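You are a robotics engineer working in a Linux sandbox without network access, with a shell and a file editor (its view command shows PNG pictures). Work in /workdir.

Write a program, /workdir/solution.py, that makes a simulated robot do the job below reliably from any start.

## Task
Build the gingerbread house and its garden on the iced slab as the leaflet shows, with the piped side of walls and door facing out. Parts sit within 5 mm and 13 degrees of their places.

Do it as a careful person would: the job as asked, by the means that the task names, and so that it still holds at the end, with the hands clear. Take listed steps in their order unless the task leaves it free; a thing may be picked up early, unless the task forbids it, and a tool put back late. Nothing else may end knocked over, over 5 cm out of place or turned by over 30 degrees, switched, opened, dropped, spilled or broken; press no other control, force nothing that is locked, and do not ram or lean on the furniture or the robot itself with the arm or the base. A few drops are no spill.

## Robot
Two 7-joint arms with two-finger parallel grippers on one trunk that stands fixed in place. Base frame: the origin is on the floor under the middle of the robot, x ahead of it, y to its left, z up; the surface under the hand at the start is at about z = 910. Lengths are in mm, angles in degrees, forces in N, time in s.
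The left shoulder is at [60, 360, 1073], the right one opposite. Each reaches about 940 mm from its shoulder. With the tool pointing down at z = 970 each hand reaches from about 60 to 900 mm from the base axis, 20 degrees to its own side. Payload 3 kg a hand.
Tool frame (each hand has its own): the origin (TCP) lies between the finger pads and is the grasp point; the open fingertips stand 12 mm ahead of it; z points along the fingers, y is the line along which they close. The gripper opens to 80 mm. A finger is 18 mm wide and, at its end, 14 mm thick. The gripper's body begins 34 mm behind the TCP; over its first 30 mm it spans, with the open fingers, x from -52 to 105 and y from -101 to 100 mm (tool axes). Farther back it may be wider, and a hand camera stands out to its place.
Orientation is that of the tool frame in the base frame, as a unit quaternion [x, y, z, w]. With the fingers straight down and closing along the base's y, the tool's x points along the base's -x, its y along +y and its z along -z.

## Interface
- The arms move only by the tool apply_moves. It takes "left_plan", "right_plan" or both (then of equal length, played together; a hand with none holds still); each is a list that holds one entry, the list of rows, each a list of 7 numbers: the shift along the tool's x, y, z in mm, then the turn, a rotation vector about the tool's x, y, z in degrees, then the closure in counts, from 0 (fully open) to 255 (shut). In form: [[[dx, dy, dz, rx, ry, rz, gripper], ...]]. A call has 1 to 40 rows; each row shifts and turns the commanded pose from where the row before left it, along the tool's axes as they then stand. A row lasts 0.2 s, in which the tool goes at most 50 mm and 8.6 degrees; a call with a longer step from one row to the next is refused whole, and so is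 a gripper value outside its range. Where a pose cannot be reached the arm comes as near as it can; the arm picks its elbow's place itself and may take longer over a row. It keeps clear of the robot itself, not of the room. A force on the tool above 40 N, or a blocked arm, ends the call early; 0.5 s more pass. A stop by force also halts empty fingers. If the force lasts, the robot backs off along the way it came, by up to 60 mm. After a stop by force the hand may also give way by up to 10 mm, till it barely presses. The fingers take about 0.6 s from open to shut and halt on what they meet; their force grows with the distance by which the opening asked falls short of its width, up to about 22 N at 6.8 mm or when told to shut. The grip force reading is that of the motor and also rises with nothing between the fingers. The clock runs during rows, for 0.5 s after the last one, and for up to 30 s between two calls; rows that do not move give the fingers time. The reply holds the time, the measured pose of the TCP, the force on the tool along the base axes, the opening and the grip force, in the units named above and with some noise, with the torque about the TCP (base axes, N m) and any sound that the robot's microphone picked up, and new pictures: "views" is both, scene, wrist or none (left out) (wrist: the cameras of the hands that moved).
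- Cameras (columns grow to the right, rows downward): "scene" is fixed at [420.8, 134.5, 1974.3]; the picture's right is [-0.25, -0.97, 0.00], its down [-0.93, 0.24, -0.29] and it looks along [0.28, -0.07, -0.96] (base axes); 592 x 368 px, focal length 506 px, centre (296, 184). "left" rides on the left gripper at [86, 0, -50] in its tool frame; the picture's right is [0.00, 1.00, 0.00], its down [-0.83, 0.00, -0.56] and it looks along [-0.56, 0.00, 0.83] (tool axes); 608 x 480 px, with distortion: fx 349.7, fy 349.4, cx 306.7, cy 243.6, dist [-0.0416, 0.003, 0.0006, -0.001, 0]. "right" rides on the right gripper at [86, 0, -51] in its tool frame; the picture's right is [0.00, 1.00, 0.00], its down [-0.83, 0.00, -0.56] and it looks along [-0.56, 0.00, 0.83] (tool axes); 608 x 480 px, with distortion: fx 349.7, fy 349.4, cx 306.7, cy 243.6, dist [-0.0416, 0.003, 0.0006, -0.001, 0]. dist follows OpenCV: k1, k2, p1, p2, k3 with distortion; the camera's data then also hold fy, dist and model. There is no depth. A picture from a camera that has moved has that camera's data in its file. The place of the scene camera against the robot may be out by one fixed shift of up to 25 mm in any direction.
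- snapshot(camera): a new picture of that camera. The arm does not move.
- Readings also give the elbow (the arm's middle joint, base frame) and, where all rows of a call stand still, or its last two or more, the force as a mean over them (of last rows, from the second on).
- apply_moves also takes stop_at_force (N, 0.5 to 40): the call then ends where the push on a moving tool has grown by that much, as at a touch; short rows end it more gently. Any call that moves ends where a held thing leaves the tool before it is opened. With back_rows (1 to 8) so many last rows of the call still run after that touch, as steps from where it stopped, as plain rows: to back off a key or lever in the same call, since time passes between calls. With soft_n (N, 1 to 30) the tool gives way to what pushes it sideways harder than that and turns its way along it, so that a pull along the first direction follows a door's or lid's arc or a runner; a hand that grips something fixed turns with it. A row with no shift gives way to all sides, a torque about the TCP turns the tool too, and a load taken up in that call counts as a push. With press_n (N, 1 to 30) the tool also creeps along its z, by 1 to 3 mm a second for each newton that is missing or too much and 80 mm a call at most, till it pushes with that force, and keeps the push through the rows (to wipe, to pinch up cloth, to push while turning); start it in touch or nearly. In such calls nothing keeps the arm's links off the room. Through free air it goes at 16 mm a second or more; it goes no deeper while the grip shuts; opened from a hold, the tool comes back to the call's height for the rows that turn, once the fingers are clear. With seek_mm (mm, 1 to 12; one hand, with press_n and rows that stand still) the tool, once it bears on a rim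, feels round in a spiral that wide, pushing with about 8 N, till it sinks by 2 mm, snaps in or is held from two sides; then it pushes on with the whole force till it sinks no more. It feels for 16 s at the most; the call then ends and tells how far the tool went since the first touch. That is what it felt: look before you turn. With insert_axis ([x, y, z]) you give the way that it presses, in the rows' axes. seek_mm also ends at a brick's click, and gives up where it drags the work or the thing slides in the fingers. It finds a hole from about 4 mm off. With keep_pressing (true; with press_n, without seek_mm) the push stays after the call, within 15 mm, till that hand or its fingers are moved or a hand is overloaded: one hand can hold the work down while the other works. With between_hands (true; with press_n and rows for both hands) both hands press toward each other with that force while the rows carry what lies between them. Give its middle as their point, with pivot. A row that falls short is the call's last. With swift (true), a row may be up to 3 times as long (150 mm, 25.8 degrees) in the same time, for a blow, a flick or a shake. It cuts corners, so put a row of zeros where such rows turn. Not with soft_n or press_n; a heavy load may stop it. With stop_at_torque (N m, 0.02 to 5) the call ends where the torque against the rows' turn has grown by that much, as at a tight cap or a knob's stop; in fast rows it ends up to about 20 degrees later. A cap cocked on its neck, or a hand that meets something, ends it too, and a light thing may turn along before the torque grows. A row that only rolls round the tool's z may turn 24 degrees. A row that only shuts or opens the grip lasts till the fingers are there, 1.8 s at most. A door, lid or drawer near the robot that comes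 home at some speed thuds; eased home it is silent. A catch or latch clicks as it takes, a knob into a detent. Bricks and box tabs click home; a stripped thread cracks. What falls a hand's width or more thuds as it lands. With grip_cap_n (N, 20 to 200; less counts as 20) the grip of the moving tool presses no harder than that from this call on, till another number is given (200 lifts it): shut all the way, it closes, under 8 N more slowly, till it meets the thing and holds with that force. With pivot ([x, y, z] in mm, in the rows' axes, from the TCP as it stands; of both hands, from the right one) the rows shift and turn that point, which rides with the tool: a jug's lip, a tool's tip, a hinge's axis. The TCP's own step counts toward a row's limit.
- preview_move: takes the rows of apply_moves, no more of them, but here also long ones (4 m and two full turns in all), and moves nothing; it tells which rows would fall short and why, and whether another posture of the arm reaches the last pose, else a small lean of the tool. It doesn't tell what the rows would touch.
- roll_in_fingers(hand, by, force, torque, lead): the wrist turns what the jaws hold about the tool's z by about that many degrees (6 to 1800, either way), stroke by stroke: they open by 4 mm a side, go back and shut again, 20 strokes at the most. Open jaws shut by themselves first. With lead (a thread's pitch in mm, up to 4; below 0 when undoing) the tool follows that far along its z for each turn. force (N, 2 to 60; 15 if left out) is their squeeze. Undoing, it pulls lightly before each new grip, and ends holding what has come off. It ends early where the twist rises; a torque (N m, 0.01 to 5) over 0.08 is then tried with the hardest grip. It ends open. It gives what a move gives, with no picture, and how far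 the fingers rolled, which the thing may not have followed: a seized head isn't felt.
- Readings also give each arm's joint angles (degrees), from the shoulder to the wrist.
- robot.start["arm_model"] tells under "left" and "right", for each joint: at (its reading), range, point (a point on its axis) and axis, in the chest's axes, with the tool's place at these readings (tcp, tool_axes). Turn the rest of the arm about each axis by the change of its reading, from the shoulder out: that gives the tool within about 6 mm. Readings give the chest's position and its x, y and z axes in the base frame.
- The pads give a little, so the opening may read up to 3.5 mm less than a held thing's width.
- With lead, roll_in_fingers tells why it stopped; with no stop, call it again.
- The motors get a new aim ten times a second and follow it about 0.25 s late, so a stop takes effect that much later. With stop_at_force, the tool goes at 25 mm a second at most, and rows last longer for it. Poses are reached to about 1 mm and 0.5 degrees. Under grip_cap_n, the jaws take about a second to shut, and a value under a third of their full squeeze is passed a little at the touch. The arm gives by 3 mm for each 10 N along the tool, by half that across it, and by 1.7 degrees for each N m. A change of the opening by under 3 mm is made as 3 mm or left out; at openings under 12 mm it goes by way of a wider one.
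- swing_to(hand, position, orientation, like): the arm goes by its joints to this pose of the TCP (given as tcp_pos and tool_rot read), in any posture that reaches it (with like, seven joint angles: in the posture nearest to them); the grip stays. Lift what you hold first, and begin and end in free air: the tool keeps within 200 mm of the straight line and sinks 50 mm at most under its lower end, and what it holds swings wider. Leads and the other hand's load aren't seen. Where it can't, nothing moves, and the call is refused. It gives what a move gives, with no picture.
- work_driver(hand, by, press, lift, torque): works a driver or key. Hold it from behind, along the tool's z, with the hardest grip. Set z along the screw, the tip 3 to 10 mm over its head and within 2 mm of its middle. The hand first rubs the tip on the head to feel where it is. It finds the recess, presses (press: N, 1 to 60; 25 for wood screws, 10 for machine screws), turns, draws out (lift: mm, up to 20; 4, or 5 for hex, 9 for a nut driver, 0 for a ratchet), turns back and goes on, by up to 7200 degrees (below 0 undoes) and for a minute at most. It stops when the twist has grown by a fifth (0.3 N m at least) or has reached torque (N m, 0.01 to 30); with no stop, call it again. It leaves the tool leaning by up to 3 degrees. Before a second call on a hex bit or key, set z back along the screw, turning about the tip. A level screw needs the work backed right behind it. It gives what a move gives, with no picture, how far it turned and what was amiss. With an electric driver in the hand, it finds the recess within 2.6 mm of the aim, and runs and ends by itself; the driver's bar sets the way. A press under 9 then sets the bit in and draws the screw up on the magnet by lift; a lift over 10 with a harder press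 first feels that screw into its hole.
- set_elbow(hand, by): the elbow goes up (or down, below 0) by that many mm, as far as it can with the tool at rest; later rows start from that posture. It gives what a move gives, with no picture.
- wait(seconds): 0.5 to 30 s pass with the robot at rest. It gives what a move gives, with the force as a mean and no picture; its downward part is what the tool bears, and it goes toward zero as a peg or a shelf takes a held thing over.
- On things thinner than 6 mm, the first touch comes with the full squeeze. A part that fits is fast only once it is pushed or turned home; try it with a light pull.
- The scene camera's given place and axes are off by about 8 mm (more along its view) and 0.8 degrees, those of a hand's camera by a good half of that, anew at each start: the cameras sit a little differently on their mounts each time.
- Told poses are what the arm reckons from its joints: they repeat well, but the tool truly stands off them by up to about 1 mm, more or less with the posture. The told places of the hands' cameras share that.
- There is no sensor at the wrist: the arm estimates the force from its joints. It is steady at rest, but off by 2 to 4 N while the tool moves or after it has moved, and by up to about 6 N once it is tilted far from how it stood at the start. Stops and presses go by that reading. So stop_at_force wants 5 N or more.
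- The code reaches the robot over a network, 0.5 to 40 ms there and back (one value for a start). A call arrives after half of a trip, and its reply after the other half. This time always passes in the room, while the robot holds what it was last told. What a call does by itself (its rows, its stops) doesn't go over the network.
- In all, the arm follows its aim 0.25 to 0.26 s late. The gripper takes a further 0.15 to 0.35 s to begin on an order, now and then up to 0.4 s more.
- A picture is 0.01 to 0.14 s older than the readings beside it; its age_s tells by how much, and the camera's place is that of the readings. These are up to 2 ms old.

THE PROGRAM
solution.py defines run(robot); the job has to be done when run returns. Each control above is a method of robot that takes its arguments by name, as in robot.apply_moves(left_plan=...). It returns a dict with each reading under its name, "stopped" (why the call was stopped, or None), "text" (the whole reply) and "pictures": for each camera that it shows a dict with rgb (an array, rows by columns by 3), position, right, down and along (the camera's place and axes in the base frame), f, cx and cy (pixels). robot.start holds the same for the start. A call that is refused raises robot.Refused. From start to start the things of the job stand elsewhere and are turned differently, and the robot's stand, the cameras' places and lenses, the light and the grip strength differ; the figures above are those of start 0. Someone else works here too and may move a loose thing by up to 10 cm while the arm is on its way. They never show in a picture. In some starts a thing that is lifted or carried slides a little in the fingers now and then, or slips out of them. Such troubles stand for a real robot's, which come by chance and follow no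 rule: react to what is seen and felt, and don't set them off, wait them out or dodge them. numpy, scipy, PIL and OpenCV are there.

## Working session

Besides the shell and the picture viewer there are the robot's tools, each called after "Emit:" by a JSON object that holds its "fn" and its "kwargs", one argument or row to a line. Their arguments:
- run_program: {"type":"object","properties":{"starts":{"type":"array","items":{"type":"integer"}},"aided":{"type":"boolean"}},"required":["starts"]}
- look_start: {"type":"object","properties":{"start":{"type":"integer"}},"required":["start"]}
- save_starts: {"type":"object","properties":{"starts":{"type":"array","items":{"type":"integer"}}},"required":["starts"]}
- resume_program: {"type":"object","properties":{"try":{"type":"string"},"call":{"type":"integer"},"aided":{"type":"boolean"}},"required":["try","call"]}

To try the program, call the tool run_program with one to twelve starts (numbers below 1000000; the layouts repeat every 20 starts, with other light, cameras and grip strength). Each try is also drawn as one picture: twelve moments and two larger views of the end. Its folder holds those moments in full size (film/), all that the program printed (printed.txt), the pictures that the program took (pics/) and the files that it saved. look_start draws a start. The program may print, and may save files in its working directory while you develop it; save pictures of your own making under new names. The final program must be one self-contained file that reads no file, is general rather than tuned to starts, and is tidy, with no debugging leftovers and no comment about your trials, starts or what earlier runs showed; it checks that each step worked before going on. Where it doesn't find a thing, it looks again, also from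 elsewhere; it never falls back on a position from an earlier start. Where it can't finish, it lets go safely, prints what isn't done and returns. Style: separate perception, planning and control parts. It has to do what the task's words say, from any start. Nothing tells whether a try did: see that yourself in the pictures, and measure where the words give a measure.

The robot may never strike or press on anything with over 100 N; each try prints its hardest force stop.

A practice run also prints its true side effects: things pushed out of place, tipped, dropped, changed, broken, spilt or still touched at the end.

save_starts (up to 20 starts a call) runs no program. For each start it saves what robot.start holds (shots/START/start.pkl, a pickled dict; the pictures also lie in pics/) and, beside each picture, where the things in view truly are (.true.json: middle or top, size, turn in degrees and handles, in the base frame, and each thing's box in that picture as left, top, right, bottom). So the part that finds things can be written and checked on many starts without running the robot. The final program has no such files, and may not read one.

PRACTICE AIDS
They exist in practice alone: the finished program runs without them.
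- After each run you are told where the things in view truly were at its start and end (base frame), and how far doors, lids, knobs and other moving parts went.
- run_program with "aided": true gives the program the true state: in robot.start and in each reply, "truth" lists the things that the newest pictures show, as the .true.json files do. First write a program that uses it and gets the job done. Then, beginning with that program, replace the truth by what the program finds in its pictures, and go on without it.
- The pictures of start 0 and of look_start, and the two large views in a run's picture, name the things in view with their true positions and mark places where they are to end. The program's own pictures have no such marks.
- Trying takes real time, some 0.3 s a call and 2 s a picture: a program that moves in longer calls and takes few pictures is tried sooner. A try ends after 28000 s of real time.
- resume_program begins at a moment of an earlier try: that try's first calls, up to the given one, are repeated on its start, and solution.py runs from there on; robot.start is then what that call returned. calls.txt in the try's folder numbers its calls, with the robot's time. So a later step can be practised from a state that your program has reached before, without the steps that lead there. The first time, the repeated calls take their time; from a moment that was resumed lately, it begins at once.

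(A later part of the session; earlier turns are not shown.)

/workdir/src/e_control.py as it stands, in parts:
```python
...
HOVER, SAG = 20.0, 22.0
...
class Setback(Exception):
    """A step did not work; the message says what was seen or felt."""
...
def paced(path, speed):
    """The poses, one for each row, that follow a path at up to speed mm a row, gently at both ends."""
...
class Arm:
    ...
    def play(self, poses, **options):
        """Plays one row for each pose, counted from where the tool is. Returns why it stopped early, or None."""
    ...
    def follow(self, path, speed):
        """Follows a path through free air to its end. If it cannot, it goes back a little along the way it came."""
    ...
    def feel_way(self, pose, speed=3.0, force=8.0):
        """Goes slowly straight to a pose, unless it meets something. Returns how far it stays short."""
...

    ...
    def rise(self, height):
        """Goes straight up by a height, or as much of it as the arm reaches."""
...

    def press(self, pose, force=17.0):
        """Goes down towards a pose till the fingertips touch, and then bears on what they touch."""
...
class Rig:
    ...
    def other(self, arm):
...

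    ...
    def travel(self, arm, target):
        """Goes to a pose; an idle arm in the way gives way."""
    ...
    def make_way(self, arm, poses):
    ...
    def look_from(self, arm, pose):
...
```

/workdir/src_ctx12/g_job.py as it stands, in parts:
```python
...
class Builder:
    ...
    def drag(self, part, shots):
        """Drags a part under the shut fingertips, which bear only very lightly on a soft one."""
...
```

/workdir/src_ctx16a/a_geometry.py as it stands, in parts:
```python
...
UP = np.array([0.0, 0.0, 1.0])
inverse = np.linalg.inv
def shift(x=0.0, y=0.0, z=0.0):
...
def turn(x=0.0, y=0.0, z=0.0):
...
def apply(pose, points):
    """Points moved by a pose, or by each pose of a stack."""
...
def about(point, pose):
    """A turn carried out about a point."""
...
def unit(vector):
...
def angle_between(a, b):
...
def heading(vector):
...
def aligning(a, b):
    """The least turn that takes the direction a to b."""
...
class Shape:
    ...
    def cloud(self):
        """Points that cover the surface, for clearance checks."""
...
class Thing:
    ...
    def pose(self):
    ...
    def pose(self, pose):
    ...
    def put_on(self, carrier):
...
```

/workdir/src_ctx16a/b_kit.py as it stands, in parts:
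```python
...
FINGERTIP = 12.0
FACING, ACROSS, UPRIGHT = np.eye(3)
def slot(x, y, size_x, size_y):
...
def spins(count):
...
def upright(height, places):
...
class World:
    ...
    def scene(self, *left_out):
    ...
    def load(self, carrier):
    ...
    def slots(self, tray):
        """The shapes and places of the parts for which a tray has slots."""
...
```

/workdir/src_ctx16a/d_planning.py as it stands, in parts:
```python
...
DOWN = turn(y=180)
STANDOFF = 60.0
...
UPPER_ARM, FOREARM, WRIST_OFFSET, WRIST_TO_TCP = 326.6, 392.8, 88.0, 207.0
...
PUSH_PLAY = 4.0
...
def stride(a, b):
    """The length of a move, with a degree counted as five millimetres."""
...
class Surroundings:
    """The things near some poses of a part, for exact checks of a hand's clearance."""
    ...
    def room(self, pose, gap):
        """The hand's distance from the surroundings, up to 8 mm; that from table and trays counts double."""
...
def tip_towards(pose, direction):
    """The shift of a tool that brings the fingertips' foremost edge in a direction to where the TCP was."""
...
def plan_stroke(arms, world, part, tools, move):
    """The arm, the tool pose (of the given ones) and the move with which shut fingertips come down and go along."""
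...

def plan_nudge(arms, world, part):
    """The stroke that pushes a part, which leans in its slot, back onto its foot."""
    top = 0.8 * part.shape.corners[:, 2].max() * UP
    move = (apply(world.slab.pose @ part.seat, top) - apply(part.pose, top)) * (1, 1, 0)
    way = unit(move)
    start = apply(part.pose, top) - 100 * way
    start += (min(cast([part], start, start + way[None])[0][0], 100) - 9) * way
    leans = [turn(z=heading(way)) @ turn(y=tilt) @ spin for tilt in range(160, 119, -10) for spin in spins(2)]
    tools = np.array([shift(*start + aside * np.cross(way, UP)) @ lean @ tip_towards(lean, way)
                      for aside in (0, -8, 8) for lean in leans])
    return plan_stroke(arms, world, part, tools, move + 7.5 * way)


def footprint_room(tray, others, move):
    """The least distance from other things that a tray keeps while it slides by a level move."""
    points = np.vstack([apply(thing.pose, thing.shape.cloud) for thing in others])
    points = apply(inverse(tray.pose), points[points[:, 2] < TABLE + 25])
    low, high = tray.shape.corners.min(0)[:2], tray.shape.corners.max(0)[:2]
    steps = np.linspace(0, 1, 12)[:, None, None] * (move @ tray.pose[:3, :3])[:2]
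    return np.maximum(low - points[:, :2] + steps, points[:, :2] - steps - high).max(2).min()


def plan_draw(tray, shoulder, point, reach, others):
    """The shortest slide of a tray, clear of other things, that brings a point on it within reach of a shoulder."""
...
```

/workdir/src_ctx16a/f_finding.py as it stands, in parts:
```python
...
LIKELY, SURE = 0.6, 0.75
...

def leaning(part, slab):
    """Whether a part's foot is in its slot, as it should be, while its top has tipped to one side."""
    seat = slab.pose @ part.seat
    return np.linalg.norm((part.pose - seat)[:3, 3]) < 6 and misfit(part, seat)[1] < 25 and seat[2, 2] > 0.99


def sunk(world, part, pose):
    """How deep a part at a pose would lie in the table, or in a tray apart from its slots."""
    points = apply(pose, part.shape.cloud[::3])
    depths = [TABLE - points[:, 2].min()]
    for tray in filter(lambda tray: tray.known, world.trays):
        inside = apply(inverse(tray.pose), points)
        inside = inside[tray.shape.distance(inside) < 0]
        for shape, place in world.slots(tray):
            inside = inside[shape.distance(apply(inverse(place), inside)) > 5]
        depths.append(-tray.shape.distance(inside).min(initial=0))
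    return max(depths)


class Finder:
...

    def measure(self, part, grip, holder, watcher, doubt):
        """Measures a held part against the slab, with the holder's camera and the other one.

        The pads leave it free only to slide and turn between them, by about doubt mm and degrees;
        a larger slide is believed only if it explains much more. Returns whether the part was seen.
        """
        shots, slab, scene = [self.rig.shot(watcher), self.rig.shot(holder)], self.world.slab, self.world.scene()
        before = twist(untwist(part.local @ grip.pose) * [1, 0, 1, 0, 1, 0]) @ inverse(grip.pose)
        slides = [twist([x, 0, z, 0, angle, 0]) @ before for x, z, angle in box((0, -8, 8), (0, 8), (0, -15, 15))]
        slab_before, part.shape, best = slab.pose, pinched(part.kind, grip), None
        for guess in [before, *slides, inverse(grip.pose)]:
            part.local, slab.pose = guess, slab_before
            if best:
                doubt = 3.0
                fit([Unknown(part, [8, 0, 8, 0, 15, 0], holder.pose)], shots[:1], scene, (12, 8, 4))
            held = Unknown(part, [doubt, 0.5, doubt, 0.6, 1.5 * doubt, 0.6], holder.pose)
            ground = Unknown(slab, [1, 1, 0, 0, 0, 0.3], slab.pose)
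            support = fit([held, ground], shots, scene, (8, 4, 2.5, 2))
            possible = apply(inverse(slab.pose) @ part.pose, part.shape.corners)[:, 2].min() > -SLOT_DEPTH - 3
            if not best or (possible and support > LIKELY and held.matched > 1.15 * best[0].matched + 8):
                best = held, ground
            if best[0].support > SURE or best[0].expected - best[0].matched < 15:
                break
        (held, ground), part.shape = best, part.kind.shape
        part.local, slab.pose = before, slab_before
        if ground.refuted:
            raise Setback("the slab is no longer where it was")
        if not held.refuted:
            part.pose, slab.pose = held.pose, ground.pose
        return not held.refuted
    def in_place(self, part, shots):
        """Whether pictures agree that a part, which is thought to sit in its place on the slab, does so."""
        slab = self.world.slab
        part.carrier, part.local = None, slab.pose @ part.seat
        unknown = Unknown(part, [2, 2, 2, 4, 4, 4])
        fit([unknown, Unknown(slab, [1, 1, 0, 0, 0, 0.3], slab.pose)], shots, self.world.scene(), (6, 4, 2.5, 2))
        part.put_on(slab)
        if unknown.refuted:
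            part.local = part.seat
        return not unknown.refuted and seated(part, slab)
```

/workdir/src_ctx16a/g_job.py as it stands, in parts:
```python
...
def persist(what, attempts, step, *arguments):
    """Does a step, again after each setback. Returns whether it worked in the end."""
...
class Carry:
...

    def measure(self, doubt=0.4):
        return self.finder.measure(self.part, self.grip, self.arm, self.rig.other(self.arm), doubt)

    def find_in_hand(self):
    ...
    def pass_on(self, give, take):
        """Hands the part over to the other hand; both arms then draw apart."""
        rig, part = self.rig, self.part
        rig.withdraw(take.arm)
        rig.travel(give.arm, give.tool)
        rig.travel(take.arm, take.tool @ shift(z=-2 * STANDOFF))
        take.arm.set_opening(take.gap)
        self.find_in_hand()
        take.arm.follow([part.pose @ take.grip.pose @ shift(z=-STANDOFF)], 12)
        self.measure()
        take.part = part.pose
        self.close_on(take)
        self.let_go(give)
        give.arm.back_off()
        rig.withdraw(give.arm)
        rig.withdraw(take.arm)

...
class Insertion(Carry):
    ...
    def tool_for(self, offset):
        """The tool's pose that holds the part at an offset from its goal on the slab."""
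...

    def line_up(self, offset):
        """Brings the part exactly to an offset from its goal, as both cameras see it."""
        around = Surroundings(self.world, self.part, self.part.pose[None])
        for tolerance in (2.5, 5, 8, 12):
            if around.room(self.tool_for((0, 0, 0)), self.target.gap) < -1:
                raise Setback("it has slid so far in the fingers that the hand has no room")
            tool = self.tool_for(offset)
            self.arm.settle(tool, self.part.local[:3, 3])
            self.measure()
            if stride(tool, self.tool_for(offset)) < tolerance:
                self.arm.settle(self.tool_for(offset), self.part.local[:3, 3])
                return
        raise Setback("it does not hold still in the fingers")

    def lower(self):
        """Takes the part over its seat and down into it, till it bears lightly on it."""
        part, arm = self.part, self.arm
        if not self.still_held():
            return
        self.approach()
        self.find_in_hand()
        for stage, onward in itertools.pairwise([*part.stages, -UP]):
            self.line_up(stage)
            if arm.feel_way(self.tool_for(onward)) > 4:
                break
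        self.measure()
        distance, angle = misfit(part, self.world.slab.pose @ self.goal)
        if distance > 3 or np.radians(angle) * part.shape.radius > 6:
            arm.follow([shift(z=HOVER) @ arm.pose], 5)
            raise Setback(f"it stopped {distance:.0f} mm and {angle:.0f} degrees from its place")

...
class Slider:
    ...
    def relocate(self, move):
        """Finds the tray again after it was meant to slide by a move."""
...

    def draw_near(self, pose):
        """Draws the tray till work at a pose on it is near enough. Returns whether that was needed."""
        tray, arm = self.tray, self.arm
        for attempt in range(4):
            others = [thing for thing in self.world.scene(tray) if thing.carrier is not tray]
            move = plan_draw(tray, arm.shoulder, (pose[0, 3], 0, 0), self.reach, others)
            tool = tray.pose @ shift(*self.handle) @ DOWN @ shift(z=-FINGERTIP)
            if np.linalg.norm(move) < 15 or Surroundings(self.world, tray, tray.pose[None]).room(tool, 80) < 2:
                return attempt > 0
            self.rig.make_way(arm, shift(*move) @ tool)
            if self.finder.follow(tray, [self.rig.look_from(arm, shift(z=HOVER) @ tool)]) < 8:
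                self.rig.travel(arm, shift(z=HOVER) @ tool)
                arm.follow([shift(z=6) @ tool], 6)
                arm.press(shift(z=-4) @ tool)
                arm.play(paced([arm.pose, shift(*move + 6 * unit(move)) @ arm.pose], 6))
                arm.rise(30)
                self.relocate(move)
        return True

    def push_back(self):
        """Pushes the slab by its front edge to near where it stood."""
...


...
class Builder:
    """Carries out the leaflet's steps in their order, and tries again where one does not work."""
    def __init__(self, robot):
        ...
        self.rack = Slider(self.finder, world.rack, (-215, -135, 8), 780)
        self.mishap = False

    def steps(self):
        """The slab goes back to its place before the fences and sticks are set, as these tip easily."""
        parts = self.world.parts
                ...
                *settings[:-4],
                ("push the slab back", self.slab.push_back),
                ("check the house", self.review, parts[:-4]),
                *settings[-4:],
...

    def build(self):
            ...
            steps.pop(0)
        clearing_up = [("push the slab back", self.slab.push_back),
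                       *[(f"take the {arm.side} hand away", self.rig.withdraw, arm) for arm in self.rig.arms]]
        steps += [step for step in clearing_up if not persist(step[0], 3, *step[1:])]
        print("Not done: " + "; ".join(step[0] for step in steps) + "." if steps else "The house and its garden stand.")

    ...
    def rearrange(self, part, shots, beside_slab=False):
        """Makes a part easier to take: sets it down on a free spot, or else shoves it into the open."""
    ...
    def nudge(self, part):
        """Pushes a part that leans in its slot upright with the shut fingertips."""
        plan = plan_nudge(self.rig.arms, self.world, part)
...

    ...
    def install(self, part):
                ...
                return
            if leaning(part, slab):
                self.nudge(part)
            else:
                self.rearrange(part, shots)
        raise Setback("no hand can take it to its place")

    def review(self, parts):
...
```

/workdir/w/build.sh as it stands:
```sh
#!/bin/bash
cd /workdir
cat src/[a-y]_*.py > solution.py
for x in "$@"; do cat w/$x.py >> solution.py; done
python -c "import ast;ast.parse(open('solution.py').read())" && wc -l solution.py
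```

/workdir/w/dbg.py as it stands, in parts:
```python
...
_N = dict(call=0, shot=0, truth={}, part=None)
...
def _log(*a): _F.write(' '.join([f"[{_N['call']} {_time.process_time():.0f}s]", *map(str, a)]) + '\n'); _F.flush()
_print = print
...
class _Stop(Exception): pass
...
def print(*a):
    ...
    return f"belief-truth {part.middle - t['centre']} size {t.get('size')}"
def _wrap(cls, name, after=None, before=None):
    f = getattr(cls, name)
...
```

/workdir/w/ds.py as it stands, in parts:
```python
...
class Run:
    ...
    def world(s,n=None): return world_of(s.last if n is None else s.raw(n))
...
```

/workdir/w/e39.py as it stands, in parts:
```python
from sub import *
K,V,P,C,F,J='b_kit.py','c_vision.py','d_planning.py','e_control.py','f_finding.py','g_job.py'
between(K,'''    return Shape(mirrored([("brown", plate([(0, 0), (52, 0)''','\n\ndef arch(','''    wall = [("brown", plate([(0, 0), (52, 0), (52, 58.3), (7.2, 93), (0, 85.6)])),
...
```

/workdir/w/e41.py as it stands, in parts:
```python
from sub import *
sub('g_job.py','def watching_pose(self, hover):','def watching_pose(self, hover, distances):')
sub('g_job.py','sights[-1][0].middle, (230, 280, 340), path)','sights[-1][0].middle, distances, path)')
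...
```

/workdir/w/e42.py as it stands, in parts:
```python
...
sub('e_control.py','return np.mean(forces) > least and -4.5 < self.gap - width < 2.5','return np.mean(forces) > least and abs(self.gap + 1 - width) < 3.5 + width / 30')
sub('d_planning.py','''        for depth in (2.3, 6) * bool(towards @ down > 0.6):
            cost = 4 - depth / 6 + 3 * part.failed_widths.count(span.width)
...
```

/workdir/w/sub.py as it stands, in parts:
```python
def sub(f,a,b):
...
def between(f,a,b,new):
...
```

```bash
cd /workdir/runs; awk '$1>=140 && $1<=166' 048_start176/moves.txt | cut -c1-200; grep -E "^\[1[3-6][0-9] " 048_start176/log.txt | cut -c1-200; cat ../w/sheetp.py
```

```text
140 left 10 [ 0.11 -0.21 -4.7  -0.11  0.23  0.09] [623.8  82.5 940.7] [-0.3 -1.2  0.3] 79.6 0.1 [ 34  22  -9 108   4  50  22] stopped in row 8 (left hand): 
141 left 3 [-0.2  -0.39 -2.9   0.11 -0.23  0.11] [624.   82.1 940.6] [-1.7 -1.5  5.7] 79.6 0.1 [ 34  22  -9 108   4  50  22] 
142 left 3 [-0.3   0.11 -3.1   0.    0.    0.  ] [624.3  82.2 940.7] [-3.8  0.7 11. ] 79.2 0.1 [ 34  22  -9 108   4  50  22] 
143 left 3 [-0.03 -0.9  -1.6   0.    0.    0.  ] [624.3  81.3 940.3] [-0.2 -2.6 14. ] 79.2 0.0 [ 34  22  -9 108   4  50  22] 
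144 left 3 [-0.41 -0.29 -1.    0.11 -0.    0.  ] [624.7  81.  940.3] [-1.3 -3.4 14.9] 79.2 0.2 [ 34  23  -9 108   5  50  22] 
145 left 3 [ 0.01  0.4  -1.   -0.23  0.   -0.11] [624.7  81.4 940.3] [-2.3  0.9 16.7] 79.2 0.1 [ 34  23  -9 108   4  50  22] 
146 left 3 [-0.01 -0.4  -1.    0.11 -0.    0.11] [624.7  81.  940.3] [-2.4  0.6 18.1] 79.2 0.0 [ 34  23  -9 108   4  50  22] 
147 left 5 [-5.24  2.15  0.   -0.01 -0.69 -0.23] [600.   83.  940.3] [11.  -1.3 16.6] 79.6 0.1 [ 36  19  -9 114   4  47  24] 
148 left 4 [ 5.91 -0.64 10.23 -0.1   0.8   0.12] [594.2  82.5 960. ] [ 1.4 -2.4 -0.6] 79.6 0.1 [ 36  17  -9 114   3  50  24] 
149 left 11 [-1.03  0.18  0.5   0.12 -0.13  0.01] [ 643.8  105.6 1126.4] [-0.7 -1.3 -0.6] 79.6 0.1 [29 21 -6 81  1 88 -7] 
151 left 12 [ 0.56  0.67 -0.7  -0.57 -0.02  0.19] [653.  293.1 962.7] [ 0.5 -1.4  0.4] 79.6 0.1 [ 20  16 -15 115   4  50   7] 
153 left 4 [-0.39 -0.1   0.    0.23  0.12 -0.27] [654.  292.4 962. ] [ 0.9 -1.9 -1.3] 79.6 0.0 [ 20  16 -14 115   6  50   7] 
154 left 4 [ 0.21 -0.05 -0.9   0.23  0.12  0.19] [653.4 292.4 948.9] [ 0.3 -1.7  0.7] 79.6 0.0 [ 20  17 -14 116   6  48   6] 
155 left 11 [ 0.01 -0.07 -4.3  -0.   -0.    0.3 ] [653.6 292.4 942.3] [ 0.  -1.8  1.2] 79.6 0.1 [ 20  18 -14 116   6  47   6] stopped in row 9 (left hand): 
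156 left 3 [-0.09 -0.11 -3.    0.   -0.11 -0.  ] [653.7 292.3 942.3] [-1.7 -2.1  7. ] 79.6 0.0 [ 20  18 -14 116   6  47   6] 
157 left 3 [-0.01 -0.   -3.    0.   -0.11  0.  ] [653.7 292.3 942.3] [-0.9 -1.6 12.2] 79.6 0.1 [ 20  18 -14 116   6  47   6] 
158 left 3 [-0.01 -0.   -1.6  -0.    0.    0.  ] [653.7 292.3 942.3] [-2.1 -1.3 16.1] 79.6 0.1 [ 20  18 -14 116   6  47   6] 
159 left 3 [-0. -0. -1. -0.  0.  0.] [653.7 292.3 942.3] [-3.2 -1.2 17.8] 79.6 0.1 [ 20  18 -14 116   6  47   6] 
160 left 5 [-1.66 -0.71 -0.19  0.01 -0.23 -0.46] [625.4 291.7 942.5] [ 3.  -1.5 16.4] 79.6 0.0 [ 21  13 -14 122   4  45   8] 
161 left 4 [ 1.5   1.01  8.69 -0.13  0.45  0.  ] [623.9 292.6 963.8] [ 0.6 -1.4 -1.2] 79.6 0.0 [ 21  11 -14 121   4  48   8] 
162 left 11 [ 0.42 -0.48 -0.09 -0.14 -0.05  0.33] [ 660.1  373.6 1155.4] [ 0.1 -0.6 -1.2] 79.6 0.1 [ 14  14 -17  87   3  89  -4] 
164 left 12 [-0.27  0.05 -0.04 -0.05  0.23 -0.03] [ 662.9  311.1 1116.3] [ 0.7 -1.2 -0.9] 79.6 0.1 [ 21   8 -17 102   2  70  48] 
166 left 15 [ 0.67 -0.15 -0.11  0.2  -0.   -0.21] [ 793.1  462.8 1113.3] [ 0.9 -1.4 -0.8] 79.6 0.0 [ -2  38 -11  57   7  84 -41] 
[131 74s]   press left [-5.2  1.7 17.1] [698.3  71.3 940.4]
[135 74s]   fit [44] slab 162/721 d[ 1.37 -4.86  0.   -0.   -0.   -0.05]
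[135 75s]   fit [44] slab 721/721 d[-0.86 -0.06  0.   -0.    0.    0.6 ]
[135 75s]   slid slab [-96.  16.   0.] [-74.38  10.53  -0.  ] -1.403201339355935
[137 76s]   fit [45] slab 432/433 d[ 0.6   0.41  0.   -0.   -0.   -0.03]
[140 76s]    TEXT ["stopped in row 8 (left hand): the force on the tool changed by as much as was asked; the commanded pose now lies on the row's line, as far along as the tool got"]
[140 76s]   feel left short 4.7 [-0.3 -1.2  0.3]
[146 76s]   press left [-2.4  0.6 18.1] [624.7  81.  940.3]
[150 77s]   fit [46] slab 723/723 d[ 4.53  0.48  0.   -0.    0.    0.03]
[150 77s]   slid slab [-24.   0.   0.] [-93.84  10.87  -0.  ] -1.400098066642314
[152 79s]   fit [47] rack 82/123 d[-3.21 -0.49  0.   -0.   -0.    0.13]
[155 79s]    TEXT ["stopped in row 9 (left hand): the force on the tool changed by as much as was asked; the commanded pose now lies on the row's line, as far along as the tool got"]
[155 79s]   feel left short 4.3 [ 0.  -1.8  1.2]
[159 79s]   press left [-3.2 -1.2 17.8] [653.7 292.3 942.3]
[165 81s]   fit [48, 49] rack 379/944+362/756 d[ 0.86 -1.16  0.    0.    0.   -0.03]
[165 81s]   fit [48, 49] rack 476/797+418/662 d[ 2.96  1.89 -0.   -0.   -0.   -0.03]
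[165 81s]   slid rack [-24.   0.   0.] [-20.18  -2.27  -0.  ] 2.93861643721248
[169 83s]   recognise [50, 51] plain gable 0.17 69/394 37/362 32/260 70/218 34/261 58/346 72/385 [843.36 438.65 959.08] x [-0.99 -0.05  0.11] z [0.11 0.02 0.99] belief-truth [-3.64  0.65 -7.92] size [
"sheetp.py RUN call call ... : contact sheet of a run's own pictures (by snapshot call; turned upright) -> pics/v.png"
import sys,glob,cv2,numpy as np
a=sys.argv[1:];cols=3;w=500
if '-c' in a: i=a.index('-c');cols=int(a[i+1]);del a[i:i+2]
if '-w' in a: i=a.index('-w');w=int(a[i+1]);del a[i:i+2]
ims=[]
calls=[int(l.split()[0]) for l in open(f'/workdir/runs/{a[0]}/calls.txt') if 'snapshot' in l]
files=sorted(f for f in glob.glob(f'/workdir/runs/{a[0]}/pics/*.png') if '/000_' not in f)
files.sort(key=lambda f:int(f.split('/')[-1].split('_')[0]))
assert len(calls)==len(files),(len(calls),len(files))
for n in a[1:]:
        f=files[calls.index(int(n))]
        im=cv2.imread(f)
        if 'scene' not in f: im=cv2.rotate(im,cv2.ROTATE_180)
        im=cv2.resize(im,(w,w*480//608),interpolation=cv2.INTER_AREA);cv2.putText(im,n+' '+f.split('/')[-1],(5,18),0,.6,(0,0,255),2);ims.append(im)
while len(ims)%cols: ims.append(ims[0]*0)
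cv2.imwrite('/workdir/pics/v.png',np.vstack([np.hstack(ims[i:i+cols]) for i in range(0,len(ims),cols)]))
```

```bash
cd /workdir/w; python sheetp.py 048_start176 152 163 165 167 -c 2 -w 560; grep -E "fit \[[0-9]+, [0-9]+\] rack" ../runs/048_start176/log.txt | head -4 | cut -c1-150
```

```text
[21 7s]   fit [11, 12] rack 590/926+409/757 d[ 2.67  0.43  0.   -0.    0.   -1.77]
[21 8s]   fit [11, 12] rack 746/823+636/673 d[ 2.88  1.59 -0.   -0.   -0.   -0.14]
[165 81s]   fit [48, 49] rack 379/944+362/756 d[ 0.86 -1.16  0.    0.    0.   -0.03]
[165 81s]   fit [48, 49] rack 476/797+418/662 d[ 2.96  1.89 -0.   -0.   -0.   -0.03]
```

View /workdir/pics/v.png

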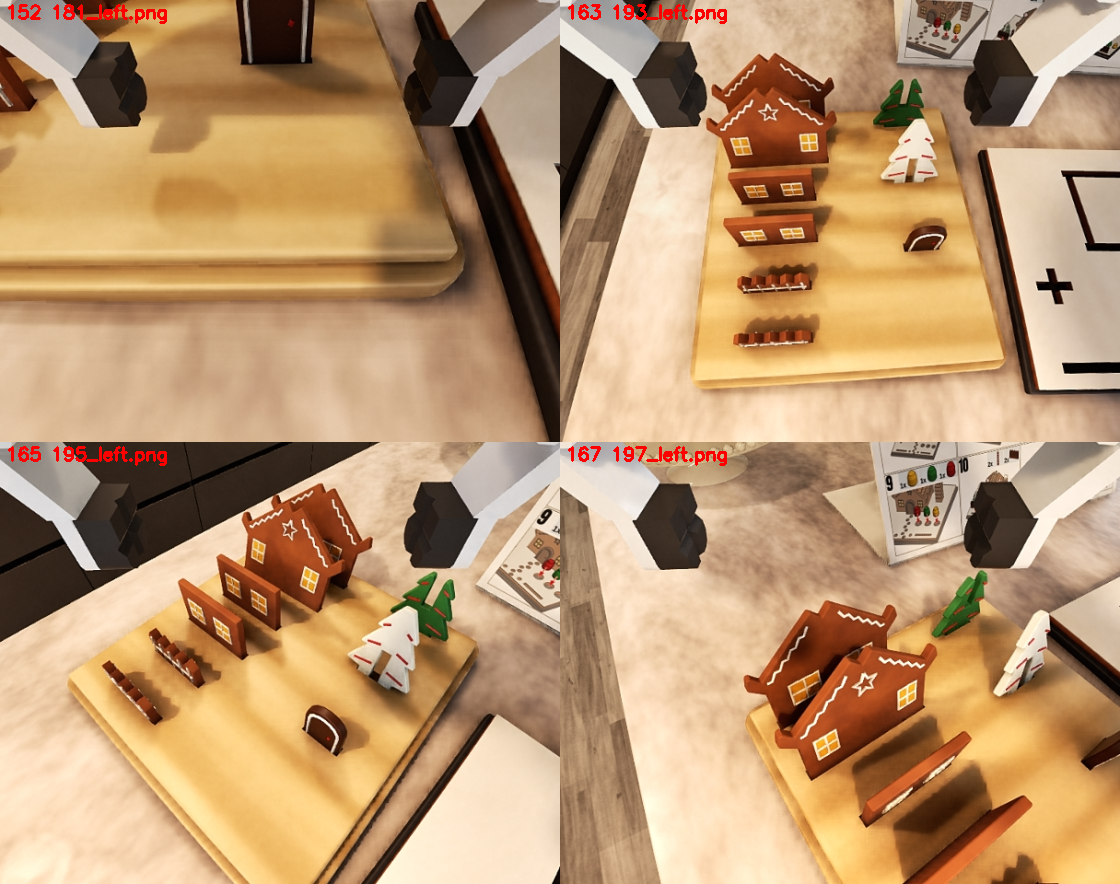

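```bash
cd /workdir; cp -r src src_ctx18; ls runs/048_start176/st*.pkl | head -14 | xargs -n1 basename | tr '\n' ' '; grep "=====" runs/048_start176/log.txt | head -11; cat > w/x.py <<'E'
LIMIT,TRIES=25,6
RESUME='048_start176/st0120.pkl'
E
python - <<'E'
import pickle
d=pickle.load(open('/workdir/runs/048_start176/s050.pkl','rb'))
T=d['truth'];T=T.get('things',T) if isinstance(T,dict) else T
for t in T: print(t)
E
```

```text
st0000.pkl st0025.pkl st0031.pkl st0037.pkl st0043.pkl st0051.pkl st0085.pkl st0117.pkl st0255.pkl st0335.pkl st0415.pkl st0495.pkl st0575.pkl st0655.pkl [0 0s] ===== look round
[25 46s] ===== find the wafer roll
[31 51s] ===== find the red gumdrop
[37 53s] ===== find the green gumdrop
[43 55s] ===== find the yellow gumdrop
[51 57s] ===== ready the wafer roll
[51 57s] ===== ready the red gumdrop
[51 57s] ===== ready the green gumdrop
[85 64s] ===== ready the yellow gumdrop
[117 71s] ===== set in the plain gable
[255 203s] ===== set in the plain gable
{'name': 'iced cake slab', 'centre': [689.0, 81.0, 919.0], 'size': [264.0, 248.0, 18.0], 'yaw': -91.0, 'tilt': 0, 'foot_top_z': [910.0, 928.0]}
{'name': 'plain gable wall', 'centre': [847.0, 438.0, 967.0], 'size': [126.0, 7.0, 93.0], 'yaw': -87.0, 'tilt': 14, 'foot_top_z': [922.0, 1013.0]}
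{'name': 'star gable wall', 'centre': [802.0, 436.0, 967.0], 'size': [126.0, 7.0, 93.0], 'yaw': -87.0, 'tilt': 14, 'foot_top_z': [922.0, 1013.0]}
{'name': 'gingerbread side wall', 'centre': [747.0, 433.0, 950.0], 'size': [75.0, 7.0, 56.0], 'yaw': -87.0, 'tilt': 0, 'foot_top_z': [922.0, 978.0]}
{'name': 'gingerbread roof panel', 'centre': [792.0, -166.0, 944.0], 'size': [50.0, 110.0, 24.0], 'yaw': -87.0, 'tilt': 0, 'foot_top_z': [932.0, 956.0]}
{'name': 'gingerbread fence', 'centre': [657.0, 428.0, 941.0], 'size': [60.0, 7.0, 38.0], 'yaw': -87.0, 'tilt': 0, 'foot_top_z': [922.0, 960.0]}
{'name': 'peppermint stick', 'centre': [684.0, -167.0, 953.0], 'size': [10.0, 10.0, 62.0], 'yaw': -87.0, 'tilt': 0, 'foot_top_z': [922.0, 984.0]}
{'name': 'gingerbread side wall', 'centre': [702.0, 430.0, 950.0], 'size': [75.0, 7.0, 56.0], 'yaw': -87.0, 'tilt': 0, 'foot_top_z': [922.0, 978.0]}
{'name': 'gingerbread roof panel', 'centre': [797.0, -251.0, 944.0], 'size': [50.0, 110.0, 24.0], 'yaw': -87.0, 'tilt': 0, 'foot_top_z': [932.0, 956.0]}
{'name': 'gingerbread fence', 'centre': [612.0, 425.0, 941.0], 'size': [60.0, 7.0, 38.0], 'yaw': -87.0, 'tilt': 0, 'foot_top_z': [922.0, 960.0]}
{'name': 'peppermint stick', 'centre': [687.0, -217.0, 953.0], 'size': [10.0, 10.0, 62.0], 'yaw': -87.0, 'tilt': 0, 'foot_top_z': [922.0, 984.0]}
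{'name': 'wafer roll', 'centre': [812.0, -297.0, 929.0], 'size': [13.0, 112.0, 13.0], 'yaw': 96.0, 'tilt': 5, 'foot_top_z': [922.0, 936.0]}
{'name': 'chocolate door', 'centre': [694.0, 295.0, 947.0], 'size': [32.0, 7.0, 50.0], 'yaw': -87.0, 'tilt': 0, 'foot_top_z': [922.0, 972.0]}
{'name': 'gingerbread chimney', 'centre': [694.0, -347.0, 977.0], 'size': [22.0, 22.0, 110.0], 'yaw': -87.0, 'tilt': 0, 'foot_top_z': [922.0, 1032.0]}
{'name': 'green tree biscuit', 'centre': [844.0, 303.0, 956.0], 'size': [58.0, 7.0, 69.0], 'yaw': -87.0, 'tilt': 0, 'foot_top_z': [922.0, 991.0]}
{'name': 'white tree biscuit', 'centre': [778.0, 299.0, 960.0], 'size': [58.0, 7.0, 78.0], 'yaw': -87.0, 'tilt': 14, 'foot_top_z': [922.0, 999.0]}
```

```bash
cd /workdir; cat > w/x.py <<'E'
LIMIT,TRIES=25,6
RESUME='048_start176/st0117.pkl'
def _tilts():
    T=_N['truth'];T=T.get('things',T) if isinstance(T,dict) else T
    return [(t['name'][:6],t['tilt']) for t in T if t.get('tilt') and 'wafer' not in t['name']]
def _slides(b):
    s=b.rack;tray,arm=s.tray,s.arm
    for speed,n in ((1.5,8),(3,8),(6,8)):
      for k in range(n):
        move=np.array([-24. if k%2==0 else 24.,0,0])
        tool = tray.pose @ shift(*s.handle) @ DOWN @ shift(z=-FINGERTIP)
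        s.rig.travel(arm, shift(z=HOVER) @ tool)
        arm.follow([shift(z=6) @ tool], 6)
        arm.press(shift(z=-4) @ tool)
        arm.play(paced([arm.pose, shift(*move + 6 * unit(move)) @ arm.pose], speed))
        arm.rise(30)
        s.relocate(move)
        _print(speed,k,s.moved,_tilts())
        if _tilts(): raise _Stop()
    raise _Stop()
Builder.add=lambda s,part:_slides(s)
E
w/build.sh dbg x
```

```text
2663 solution.py
```

Emit:
{"fn": "resume_program", "kwargs": {
  "try": "048_start176",
  "call": 117,
  "aided": true
}}

```text
start 176: the program ran to its end; ended at 845 s after 331 calls; force stops 0; side effects: none; picture: runs/049_start176/film.png
truly, at the start (base frame, mm): iced cake slab middle [781.0, 70.0, 919.0], turned -91.0 degrees; plain gable wall middle [858.0, 443.0, 968.0], turned -86.0 degrees; star gable wall middle [813.0, 440.0, 968.0], turned -86.0 degrees; gingerbread side wall middle [769.0, 436.0, 950.0], turned -86.0 degrees; gingerbread roof panel middle [792.0, -166.0, 944.0], turned -87.0 degrees; gingerbread fence middle [679.0, 429.0, 941.0], turned -86.0 degrees; peppermint stick middle [684.0, -167.0, 953.0], turned -87.0 degrees; gingerbread side wall middle [724.0, 433.0, 950.0], turned -86.0 degrees; gingerbread roof panel middle [797.0, -251.0, 944.0], turned -87.0 degrees; gingerbread fence middle [634.0, 426.0, 941.0], turned -86.0 degrees; peppermint stick middle [687.0, -217.0, 953.0], turned -87.0 degrees; wafer roll middle [812.0, -298.0, 928.0], turned 96.0 degrees; chocolate door middle [719.0, 297.0, 947.0], turned -86.0 degrees; gingerbread chimney middle [694.0, -347.0, 977.0], turned -87.0 degrees; green tree biscuit middle [869.0, 308.0, 956.0], turned -86.0 degrees; white tree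 biscuit middle [794.0, 303.0, 961.0], turned -86.0 degrees
truly, at the end (base frame, mm): iced cake slab middle [781.0, 70.0, 919.0], turned -91.0 degrees; plain gable wall middle [890.0, 463.0, 968.0], turned -81.0 degrees; star gable wall middle [846.0, 456.0, 968.0], turned -81.0 degrees; gingerbread side wall middle [801.0, 448.0, 950.0], turned -81.0 degrees; gingerbread roof panel middle [792.0, -166.0, 944.0], turned -87.0 degrees; gingerbread fence middle [713.0, 433.0, 941.0], turned -81.0 degrees; peppermint stick middle [684.0, -167.0, 953.0], turned -87.0 degrees; gingerbread side wall middle [757.0, 440.0, 950.0], turned -81.0 degrees; gingerbread roof panel middle [797.0, -251.0, 944.0], turned -87.0 degrees; gingerbread fence middle [668.0, 425.0, 941.0], turned -81.0 degrees; peppermint stick middle [687.0, -217.0, 953.0], turned -87.0 degrees; wafer roll middle [812.0, -297.0, 929.0], turned 96.0 degrees; chocolate door middle [765.0, 305.0, 947.0], turned -81.0 degrees; gingerbread chimney middle [694.0, -347.0, 977.0], turned -87.0 degrees; green tree biscuit middle [912.0, 330.0, 956.0], turned -81.0 degrees; white tree biscuit middle [838.0, 318.0, 961.0], turned -81.0 degrees
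1.5 0 [-6.07 -0.97  0.  ] []
1.5 1 [ 5.5  3.2 -0. ] []
1.5 2 [-0.16  2.2  -0.  ] []
1.5 3 [ 8.57  3.26 -0.  ] []
1.5 4 [ 2.62  2.44 -0.  ] []
1.5 5 [8.88 3.41 0.  ] []
1.5 6 [ 4.29  2.56 -0.  ] []
1.5 7 [12.05  3.75 -0.  ] []
3 0 [-0.91  0.46 -0.  ] []
3 1 [17.24  3.64 -0.  ] []
3 2 [ 4.88  0.66 -0.  ] []
3 3 [17.66  3.82 -0.  ] []
3 4 [ 3.52  1.06 -0.  ] []
3 5 [25.25  5.05 -0.  ] []
3 6 [12.05  2.73 -0.  ] []
3 7 [31.13  8.2  -0.  ] []
6 0 [ 6.34  7.08 -0.  ] []
6 1 [33.44  8.02 -0.  ] []
6 2 [ 8.87  6.97 -0.  ] []
6 3 [34.71  8.52 -0.  ] []
6 4 [10.2  8.1 -0. ] []
6 5 [38.01  8.68 -0.  ] []
6 6 [12.5   8.93 -0.  ] []
6 7 [38.68 10.38 -0.  ] []
0 prints; []
```

```bash
cd /workdir/w; cat > e45.py <<'E'
from sub import *
# 1. no search for a slide where little of the part shows
sub('f_finding.py','''    def measure(self, part, grip, holder, watcher, doubt):
        """Measures a held part against the slab, with the holder's camera and the other one.

        The pads leave it free only to slide and turn between them, by about doubt mm and degrees;
        a larger slide is believed only if it explains much more. Returns whether the part was seen.
        """''','''    def measure(self, part, grip, holder, watcher, doubt, in_the_open):
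        """Measures a held part against the slab, with the holder's camera and the other one.

        The pads leave it free only to slide and turn between them, by about doubt mm and degrees.
        A larger slide is looked for only in the open, where enough of the part shows, and is believed
        only if it explains much more. Returns whether the part was seen.
        """''')
sub('f_finding.py','''            if best[0].support > SURE or best[0].expected - best[0].matched < 15:''','''            if not in_the_open or best[0].support > SURE or best[0].expected - best[0].matched < 15:''')
sub('g_job.py','''    def measure(self, doubt=0.4):
        return self.finder.measure(self.part, self.grip, self.arm, self.rig.other(self.arm), doubt)
''','''    def measure(self, doubt=0.4, in_the_open=True):
        return self.finder.measure(self.part, self.grip, self.arm, self.rig.other(self.arm), doubt, in_the_open)
''')
sub('g_job.py','''    def line_up(self, offset):''','''    def line_up(self, offset, in_the_open):''')
sub('g_job.py','''            self.measure()
            if stride(tool''','''            self.measure(in_the_open=in_the_open)
            if stride(tool''')
sub('g_job.py','''        for stage, onward in itertools.pairwise([*part.stages, -UP]):
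            self.line_up(stage)
            if arm.feel_way(self.tool_for(onward)) > 4:
                break
        self.measure()
''','''        for index, (stage, onward) in enumerate(itertools.pairwise([*part.stages, -UP])):
            self.line_up(stage, in_the_open=index == 0)
            if arm.feel_way(self.tool_for(onward)) > 4:
                break
        self.measure(in_the_open=index == 0)
''')
# 2. parts that lean in a slot of the slab or the rack
between('f_finding.py','def leaning(part, slab):','def sunk(','''def leans_in(world, part, tray):
    """Whether a tall part has its foot in one of a tray's slots while its top has tipped to one side."""
    feet = np.array([(tray.pose @ place)[:3, 3] for _, place in world.slots(tray)])
    tall, tilt = part.shape.corners[:, 2].max() > 30, angle_between(part.pose[:3, 2], UP)
    return tall and 6 < tilt < 35 and np.linalg.norm(feet - part.pose[:3, 3], axis=1).min() < 8


''')
between('d_planning.py','def plan_nudge(','def footprint_room','''def stood_up(part):
    return about(part.pose[:3, 3], aligning(part.pose[:3, 2], UP)) @ part.pose


def plan_nudge(arms, world, part):
    """The stroke that pushes a part, which leans in a slot, back onto its foot; with the fingertips first if it can."""
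    way = -unit(part.pose[:3, 2] * (1, 1, 0))
    height = 0.8 * apply(part.pose, part.shape.corners)[:, 2].max() + 0.2 * part.pose[2, 3]
    frame = shift(*part.pose[:2, 3], height) @ turn(z=heading(way))
    clouds = (apply(inverse(frame) @ pose, part.shape.cloud) for pose in (part.pose, stood_up(part)))
    before, after = (cloud[cloud[:, 2] > -2] for cloud in clouds)
    for tilt in (-20, -30, -10, -40, 0, -50, 10, -60, 20, 30):
        slope = np.tan(np.radians(tilt))
        start = (before[:, 0] - max(slope, 0) * before[:, 2]).min() - PUSH_PLAY
        end = (after[:, 0] - slope * np.maximum(after[:, 2], 0)).min() - 2
        tools = [frame @ shift(start, aside) @ lean @ tip_towards(lean, FACING)
                 for aside in (0, -8, 8) for lean in turn(y=180 + tilt) @ spins(2)]
        stroke = plan_stroke(arms, world, part, np.array(tools), (end - start) * way)
        if stroke:
            return stroke
    return None


''')
sub('g_job.py','''            part.local = part.seat
        arm.rise(STANDOFF)''','''            part.pose = stood_up(part)
        arm.rise(STANDOFF)''')
sub('g_job.py','''"""Pushes a part that leans in its slot upright''','''"""Pushes a part that leans in a slot upright''')
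sub('g_job.py','''            if leaning(part, slab):
                self.nudge(part)
            else:
                self.rearrange(part, shots)
        raise Setback("no hand can take it to its place")
''','''            self.make_takeable(part, shots)
        raise Setback("no hand can take it to its place")

    def make_takeable(self, part, shots):
        """Rearranges a part, unless it leans in a slot. Then it is drawn within reach, or else pushed upright."""
        slider = next((each for each in (self.slab, self.rack) if leans_in(self.world, part, each.tray)), None)
        if not slider:
            self.rearrange(part, shots)
            return
        part.put_on(slider.tray)
        if not slider.draw_near(part.local @ shift(z=WRIST_TO_TCP + 70)):
            self.nudge(part)
''')
between('g_job.py','    def draw_near(self, pose):','    def push_back(self):','''    def drag(self, move):
        """Slides the tray by its handle point, if it still stands where it did. Returns whether the hand has room."""
        tray, arm = self.tray, self.arm
        tool = tray.pose @ shift(*self.handle) @ DOWN @ shift(z=-FINGERTIP)
        if Surroundings(self.world, tray, tray.pose[None]).room(tool, 80) < 2:
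            return False
        self.rig.make_way(arm, shift(*move) @ tool)
        if self.finder.follow(tray, [self.rig.look_from(arm, shift(z=HOVER) @ tool)]) < 8:
            self.rig.travel(arm, shift(z=HOVER) @ tool)
            arm.follow([shift(z=6) @ tool], 6)
            arm.press(shift(z=-4) @ tool)
            arm.play(paced([arm.pose, shift(*move + 6 * unit(move)) @ arm.pose], 6))
            arm.rise(30)
            self.relocate(move)
        return True

    def draw_near(self, pose):
        """Draws the tray till work at a pose on it is near enough. Returns whether it was drawn at all."""
        for attempt in range(4):
            others = [thing for thing in self.world.scene(self.tray) if thing.carrier is not self.tray]
            move = plan_draw(self.tray, self.arm.shoulder, (pose[0, 3], 0, 0), self.reach, others)
            if np.linalg.norm(move) < 15 or not self.drag(move):
                return attempt > 0
        return True

    def drag_back(self):
        """Drags the rack to near where it stood."""
        for _ in range(3):
            if np.linalg.norm(self.moved) < 42:
                return
            self.drag(-0.8 * self.moved)
        raise Setback("it does not slide")

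''')
sub('g_job.py','''        self.mishap = False

    def steps(self):
        """The slab goes back to its place before the fences and sticks are set, as these tip easily."""''','''        self.putting_back = [("drag the rack back", self.rack.drag_back), ("push the slab back", self.slab.push_back)]
        self.mishap = False

    def steps(self):
        """The trays go back to their places before the fences and sticks are set, as these tip easily."""''')
sub('g_job.py','''                ("push the slab back", self.slab.push_back),
                ("check the house"''','''                *self.putting_back,
                ("check the house"''')
sub('g_job.py','''        clearing_up = [("push the slab back", self.slab.push_back),
                       *[(f"take the {arm.side} hand away", self.rig.withdraw, arm) for arm in self.rig.arms]]
        steps += [step for step in clearing_up if not persist(step[0], 3, *step[1:])]
''','''        leaving = [(f"take the {arm.side} hand away", self.rig.withdraw, arm) for arm in self.rig.arms]
        steps = [step for step in steps if step not in self.putting_back]
        steps += [step for step in self.putting_back + leaving if not persist(step[0], 3, *step[1:])]
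''')
E
python e45.py && sed -i 's/def _wrap(cls/def _wrap(cls/; s/_wrap(Carry, .measure., lambda s, r, \*a:/_wrap(Carry, "measure", lambda s, r, *a, **k:/' dbg.py && grep -n "Carry" dbg.py | cut -c1-80; sed -n '/^def shift/,/^def turn/p;/^def about/,/^$/p' ../src/a_geometry.py; cat lib.py | head -20
cat >> dbg.py <<'E'
_plan_nudge = plan_nudge
def plan_nudge(arms, world, part):
    r = _plan_nudge(arms, world, part); _log('  NUDGE', part.name, *((r[0].side, r[1][:3, 3], r[1][:3, 2], r[2]) if r else ['NONE'])); return r
E
cat > x.py <<'E'
LIMIT,TRIES=8,6
RESUME='048_start176/st0255.pkl'
UNTIL='set in the chimney'
E
grep -n "SHOVE" ../runs/048_start176/log.txt | head -3 | cut -c1-200; grep -n "recognise" ../runs/048_start176/log.txt | awk -F'[][ ]' '$2>=240 && $2<=280' | sed -E 's/( [0-9]+\/[0-9]+)+//' | cut -c1-250
```

```text
66:_wrap(Carry, "measure", lambda s, r, *a, **k: _log('  measured', untwist(inve
def shift(x=0.0, y=0.0, z=0.0):
    pose = np.eye(4)
    pose[:3, 3] = x, y, z
    return pose


def twist(step):
    """The pose for a shift followed by a rotation vector, given as six numbers."""
    pose = shift(*step[:3])
    pose[:3, :3] = cv2.Rodrigues(np.radians(step[3:]))[0]
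    return pose


def untwist(pose):
    return np.r_[pose[:3, 3], Rotation.from_matrix(pose[:3, :3]).as_rotvec(degrees=True)]


def turn(x=0.0, y=0.0, z=0.0):
def about(point, pose):
    """A turn carried out about a point."""
    return shift(*point) @ pose @ shift(*-np.asarray(point))

import glob,pickle,json,time,sys
src=''.join(open(f).read() for f in sorted(glob.glob('/workdir/src/[a-y]_*.py')))
import types
S=types.ModuleType('S');sys.modules['S']=S;exec(compile(src,'S','exec'),S.__dict__)
globals().update({k:v for k,v in S.__dict__.items() if not k.startswith('__')})
np.set_printoptions(precision=2,suppress=True,linewidth=170)
def load(pat): return [pickle.load(open(f,'rb')) for f in sorted(glob.glob(pat))]
def mkshot(p,cam,gap=80):
    s=Shot(p,cam);s.hands=[Thing('hand',hand_shape(round(p.get('gap',gap))),pose=s.told@inverse(CAMERA_IN_TOOL))];return s
def draw(shot,unknowns,scale=2,crop=None,rot=True):
    im=cv2.resize(np.uint8(shot.rgb[:,:,::-1]),None,fx=scale,fy=scale,interpolation=cv2.INTER_CUBIC)
    for u in unknowns:
        for m in u.matches:
            if m.shot is not shot: continue
            for p,r in zip(shot.project(apply(u.thing.pose,m.local)),m.residuals()):
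                cv2.circle(im,tuple(np.int32((p+.5)*scale-.5+.5)),1,(0,255,0) if abs(r)<.6 else (255,255,0) if abs(r)<1.2 else (255,0,255),-1)
    if crop is not None:
        c=np.int32(shot.project(crop[0])*scale);h=crop[1];im=cv2.copyMakeBorder(im,h,h,h,h,0);c=np.clip(c,0,[im.shape[1]-2*h,im.shape[0]-2*h]);im=im[c[1]:c[1]+2*h,c[0]:c[0]+2*h]
    return cv2.rotate(im,cv2.ROTATE_180) if rot else im
def tile(ims,cols,out):
71:[179 111s]   SHOVE plain gable left [ 850.13  441.07 1015.06] [ 0.3   0.17 -0.94] [-188.28 -179.3     0.  ] 3
82:[195 133s]   SHOVE plain gable left [ 850.5   438.82 1014.88] [ 0.34  0.   -0.94] [-188.28 -179.3     0.  ] 3
93:[211 156s]   SHOVE plain gable left [ 850.68  438.63 1014.79] [ 0.34  0.   -0.94] [-188.28 -179.3     0.  ] 3
111:[243 183s]   recognise [75, 76] plain gable 0.84 [846.51 438.76 967.39] x [ 0.97  0.05 -0.24] z [0.24 0.01 0.97] belief-truth [-0.49  0.76 -0.61] size [126.0, 7.0, 93.0]
124:[259 204s]   recognise [80, 81] plain gable 0.85 [846.46 438.61 967.31] x [ 0.97  0.05 -0.24] z [0.24 0.01 0.97] belief-truth [-0.54  0.61 -0.69] size [126.0, 7.0, 93.0]
135:[275 225s]   recognise [85, 86] plain gable 0.85 [846.41 438.84 967.43] x [ 0.97  0.05 -0.24] z [0.24 0.01 0.97] belief-truth [-0.59  0.84 -0.57] size [126.0, 7.0, 93.0]
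```

```bash
cd /workdir; cat > w/x.py <<'E'
LIMIT,TRIES=8,6
RESUME='048_start176/st0255.pkl'
SKIP=('chimney','roof','wafer','gumdrop','stick')
E
w/build.sh dbg x
```

```text
2682 solution.py
```

Emit:
{"fn": "resume_program", "kwargs": {
  "try": "048_start176",
  "call": 255,
  "aided": true
}}

```text
start 176: the program ran to its end; ended at 1645 s after 673 calls; force stops 0; side effects: none; picture: runs/050_start176/film.png
truly, at the start (base frame, mm): iced cake slab middle [781.0, 70.0, 919.0], turned -91.0 degrees; plain gable wall middle [858.0, 443.0, 968.0], turned -86.0 degrees; star gable wall middle [813.0, 440.0, 968.0], turned -86.0 degrees; gingerbread side wall middle [769.0, 436.0, 950.0], turned -86.0 degrees; gingerbread roof panel middle [792.0, -166.0, 944.0], turned -87.0 degrees; gingerbread fence middle [679.0, 429.0, 941.0], turned -86.0 degrees; peppermint stick middle [684.0, -167.0, 953.0], turned -87.0 degrees; gingerbread side wall middle [724.0, 433.0, 950.0], turned -86.0 degrees; gingerbread roof panel middle [797.0, -251.0, 944.0], turned -87.0 degrees; gingerbread fence middle [634.0, 426.0, 941.0], turned -86.0 degrees; peppermint stick middle [687.0, -217.0, 953.0], turned -87.0 degrees; wafer roll middle [812.0, -298.0, 928.0], turned 96.0 degrees; chocolate door middle [719.0, 297.0, 947.0], turned -86.0 degrees; gingerbread chimney middle [694.0, -347.0, 977.0], turned -87.0 degrees; green tree biscuit middle [869.0, 308.0, 956.0], turned -86.0 degrees; white tree biscuit middle [794.0, 303.0, 961.0], turned -86.0 degrees
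truly, at the end (base frame, mm): iced cake slab middle [768.0, 80.0, 919.0], turned -91.0 degrees; plain gable wall middle [855.0, 78.0, 966.0], turned 89.0 degrees; star gable wall middle [771.0, 80.0, 966.0], turned -91.0 degrees; gingerbread side wall middle [813.0, 124.0, 948.0], turned 179.0 degrees; gingerbread roof panel middle [792.0, -166.0, 944.0], turned -87.0 degrees; gingerbread fence middle [665.0, 155.0, 939.0], turned 89.0 degrees; peppermint stick middle [684.0, -167.0, 953.0], turned -87.0 degrees; gingerbread side wall middle [811.0, 33.0, 948.0], turned -2.0 degrees; gingerbread roof panel middle [797.0, -251.0, 944.0], turned -87.0 degrees; gingerbread fence middle [663.0, 8.0, 939.0], turned -91.0 degrees; peppermint stick middle [687.0, -217.0, 953.0], turned -87.0 degrees; wafer roll middle [812.0, -297.0, 929.0], turned 96.0 degrees; chocolate door middle [759.0, 79.0, 945.0], turned -91.0 degrees; gingerbread chimney middle [694.0, -347.0, 977.0], turned -87.0 degrees; green tree biscuit middle [734.0, 174.0, 954.0], turned -91.0 degrees; white tree biscuit middle [734.0, 174.0, 959.0], turned -1.0 degrees
4 prints; ['The house and its garden stand.']
```

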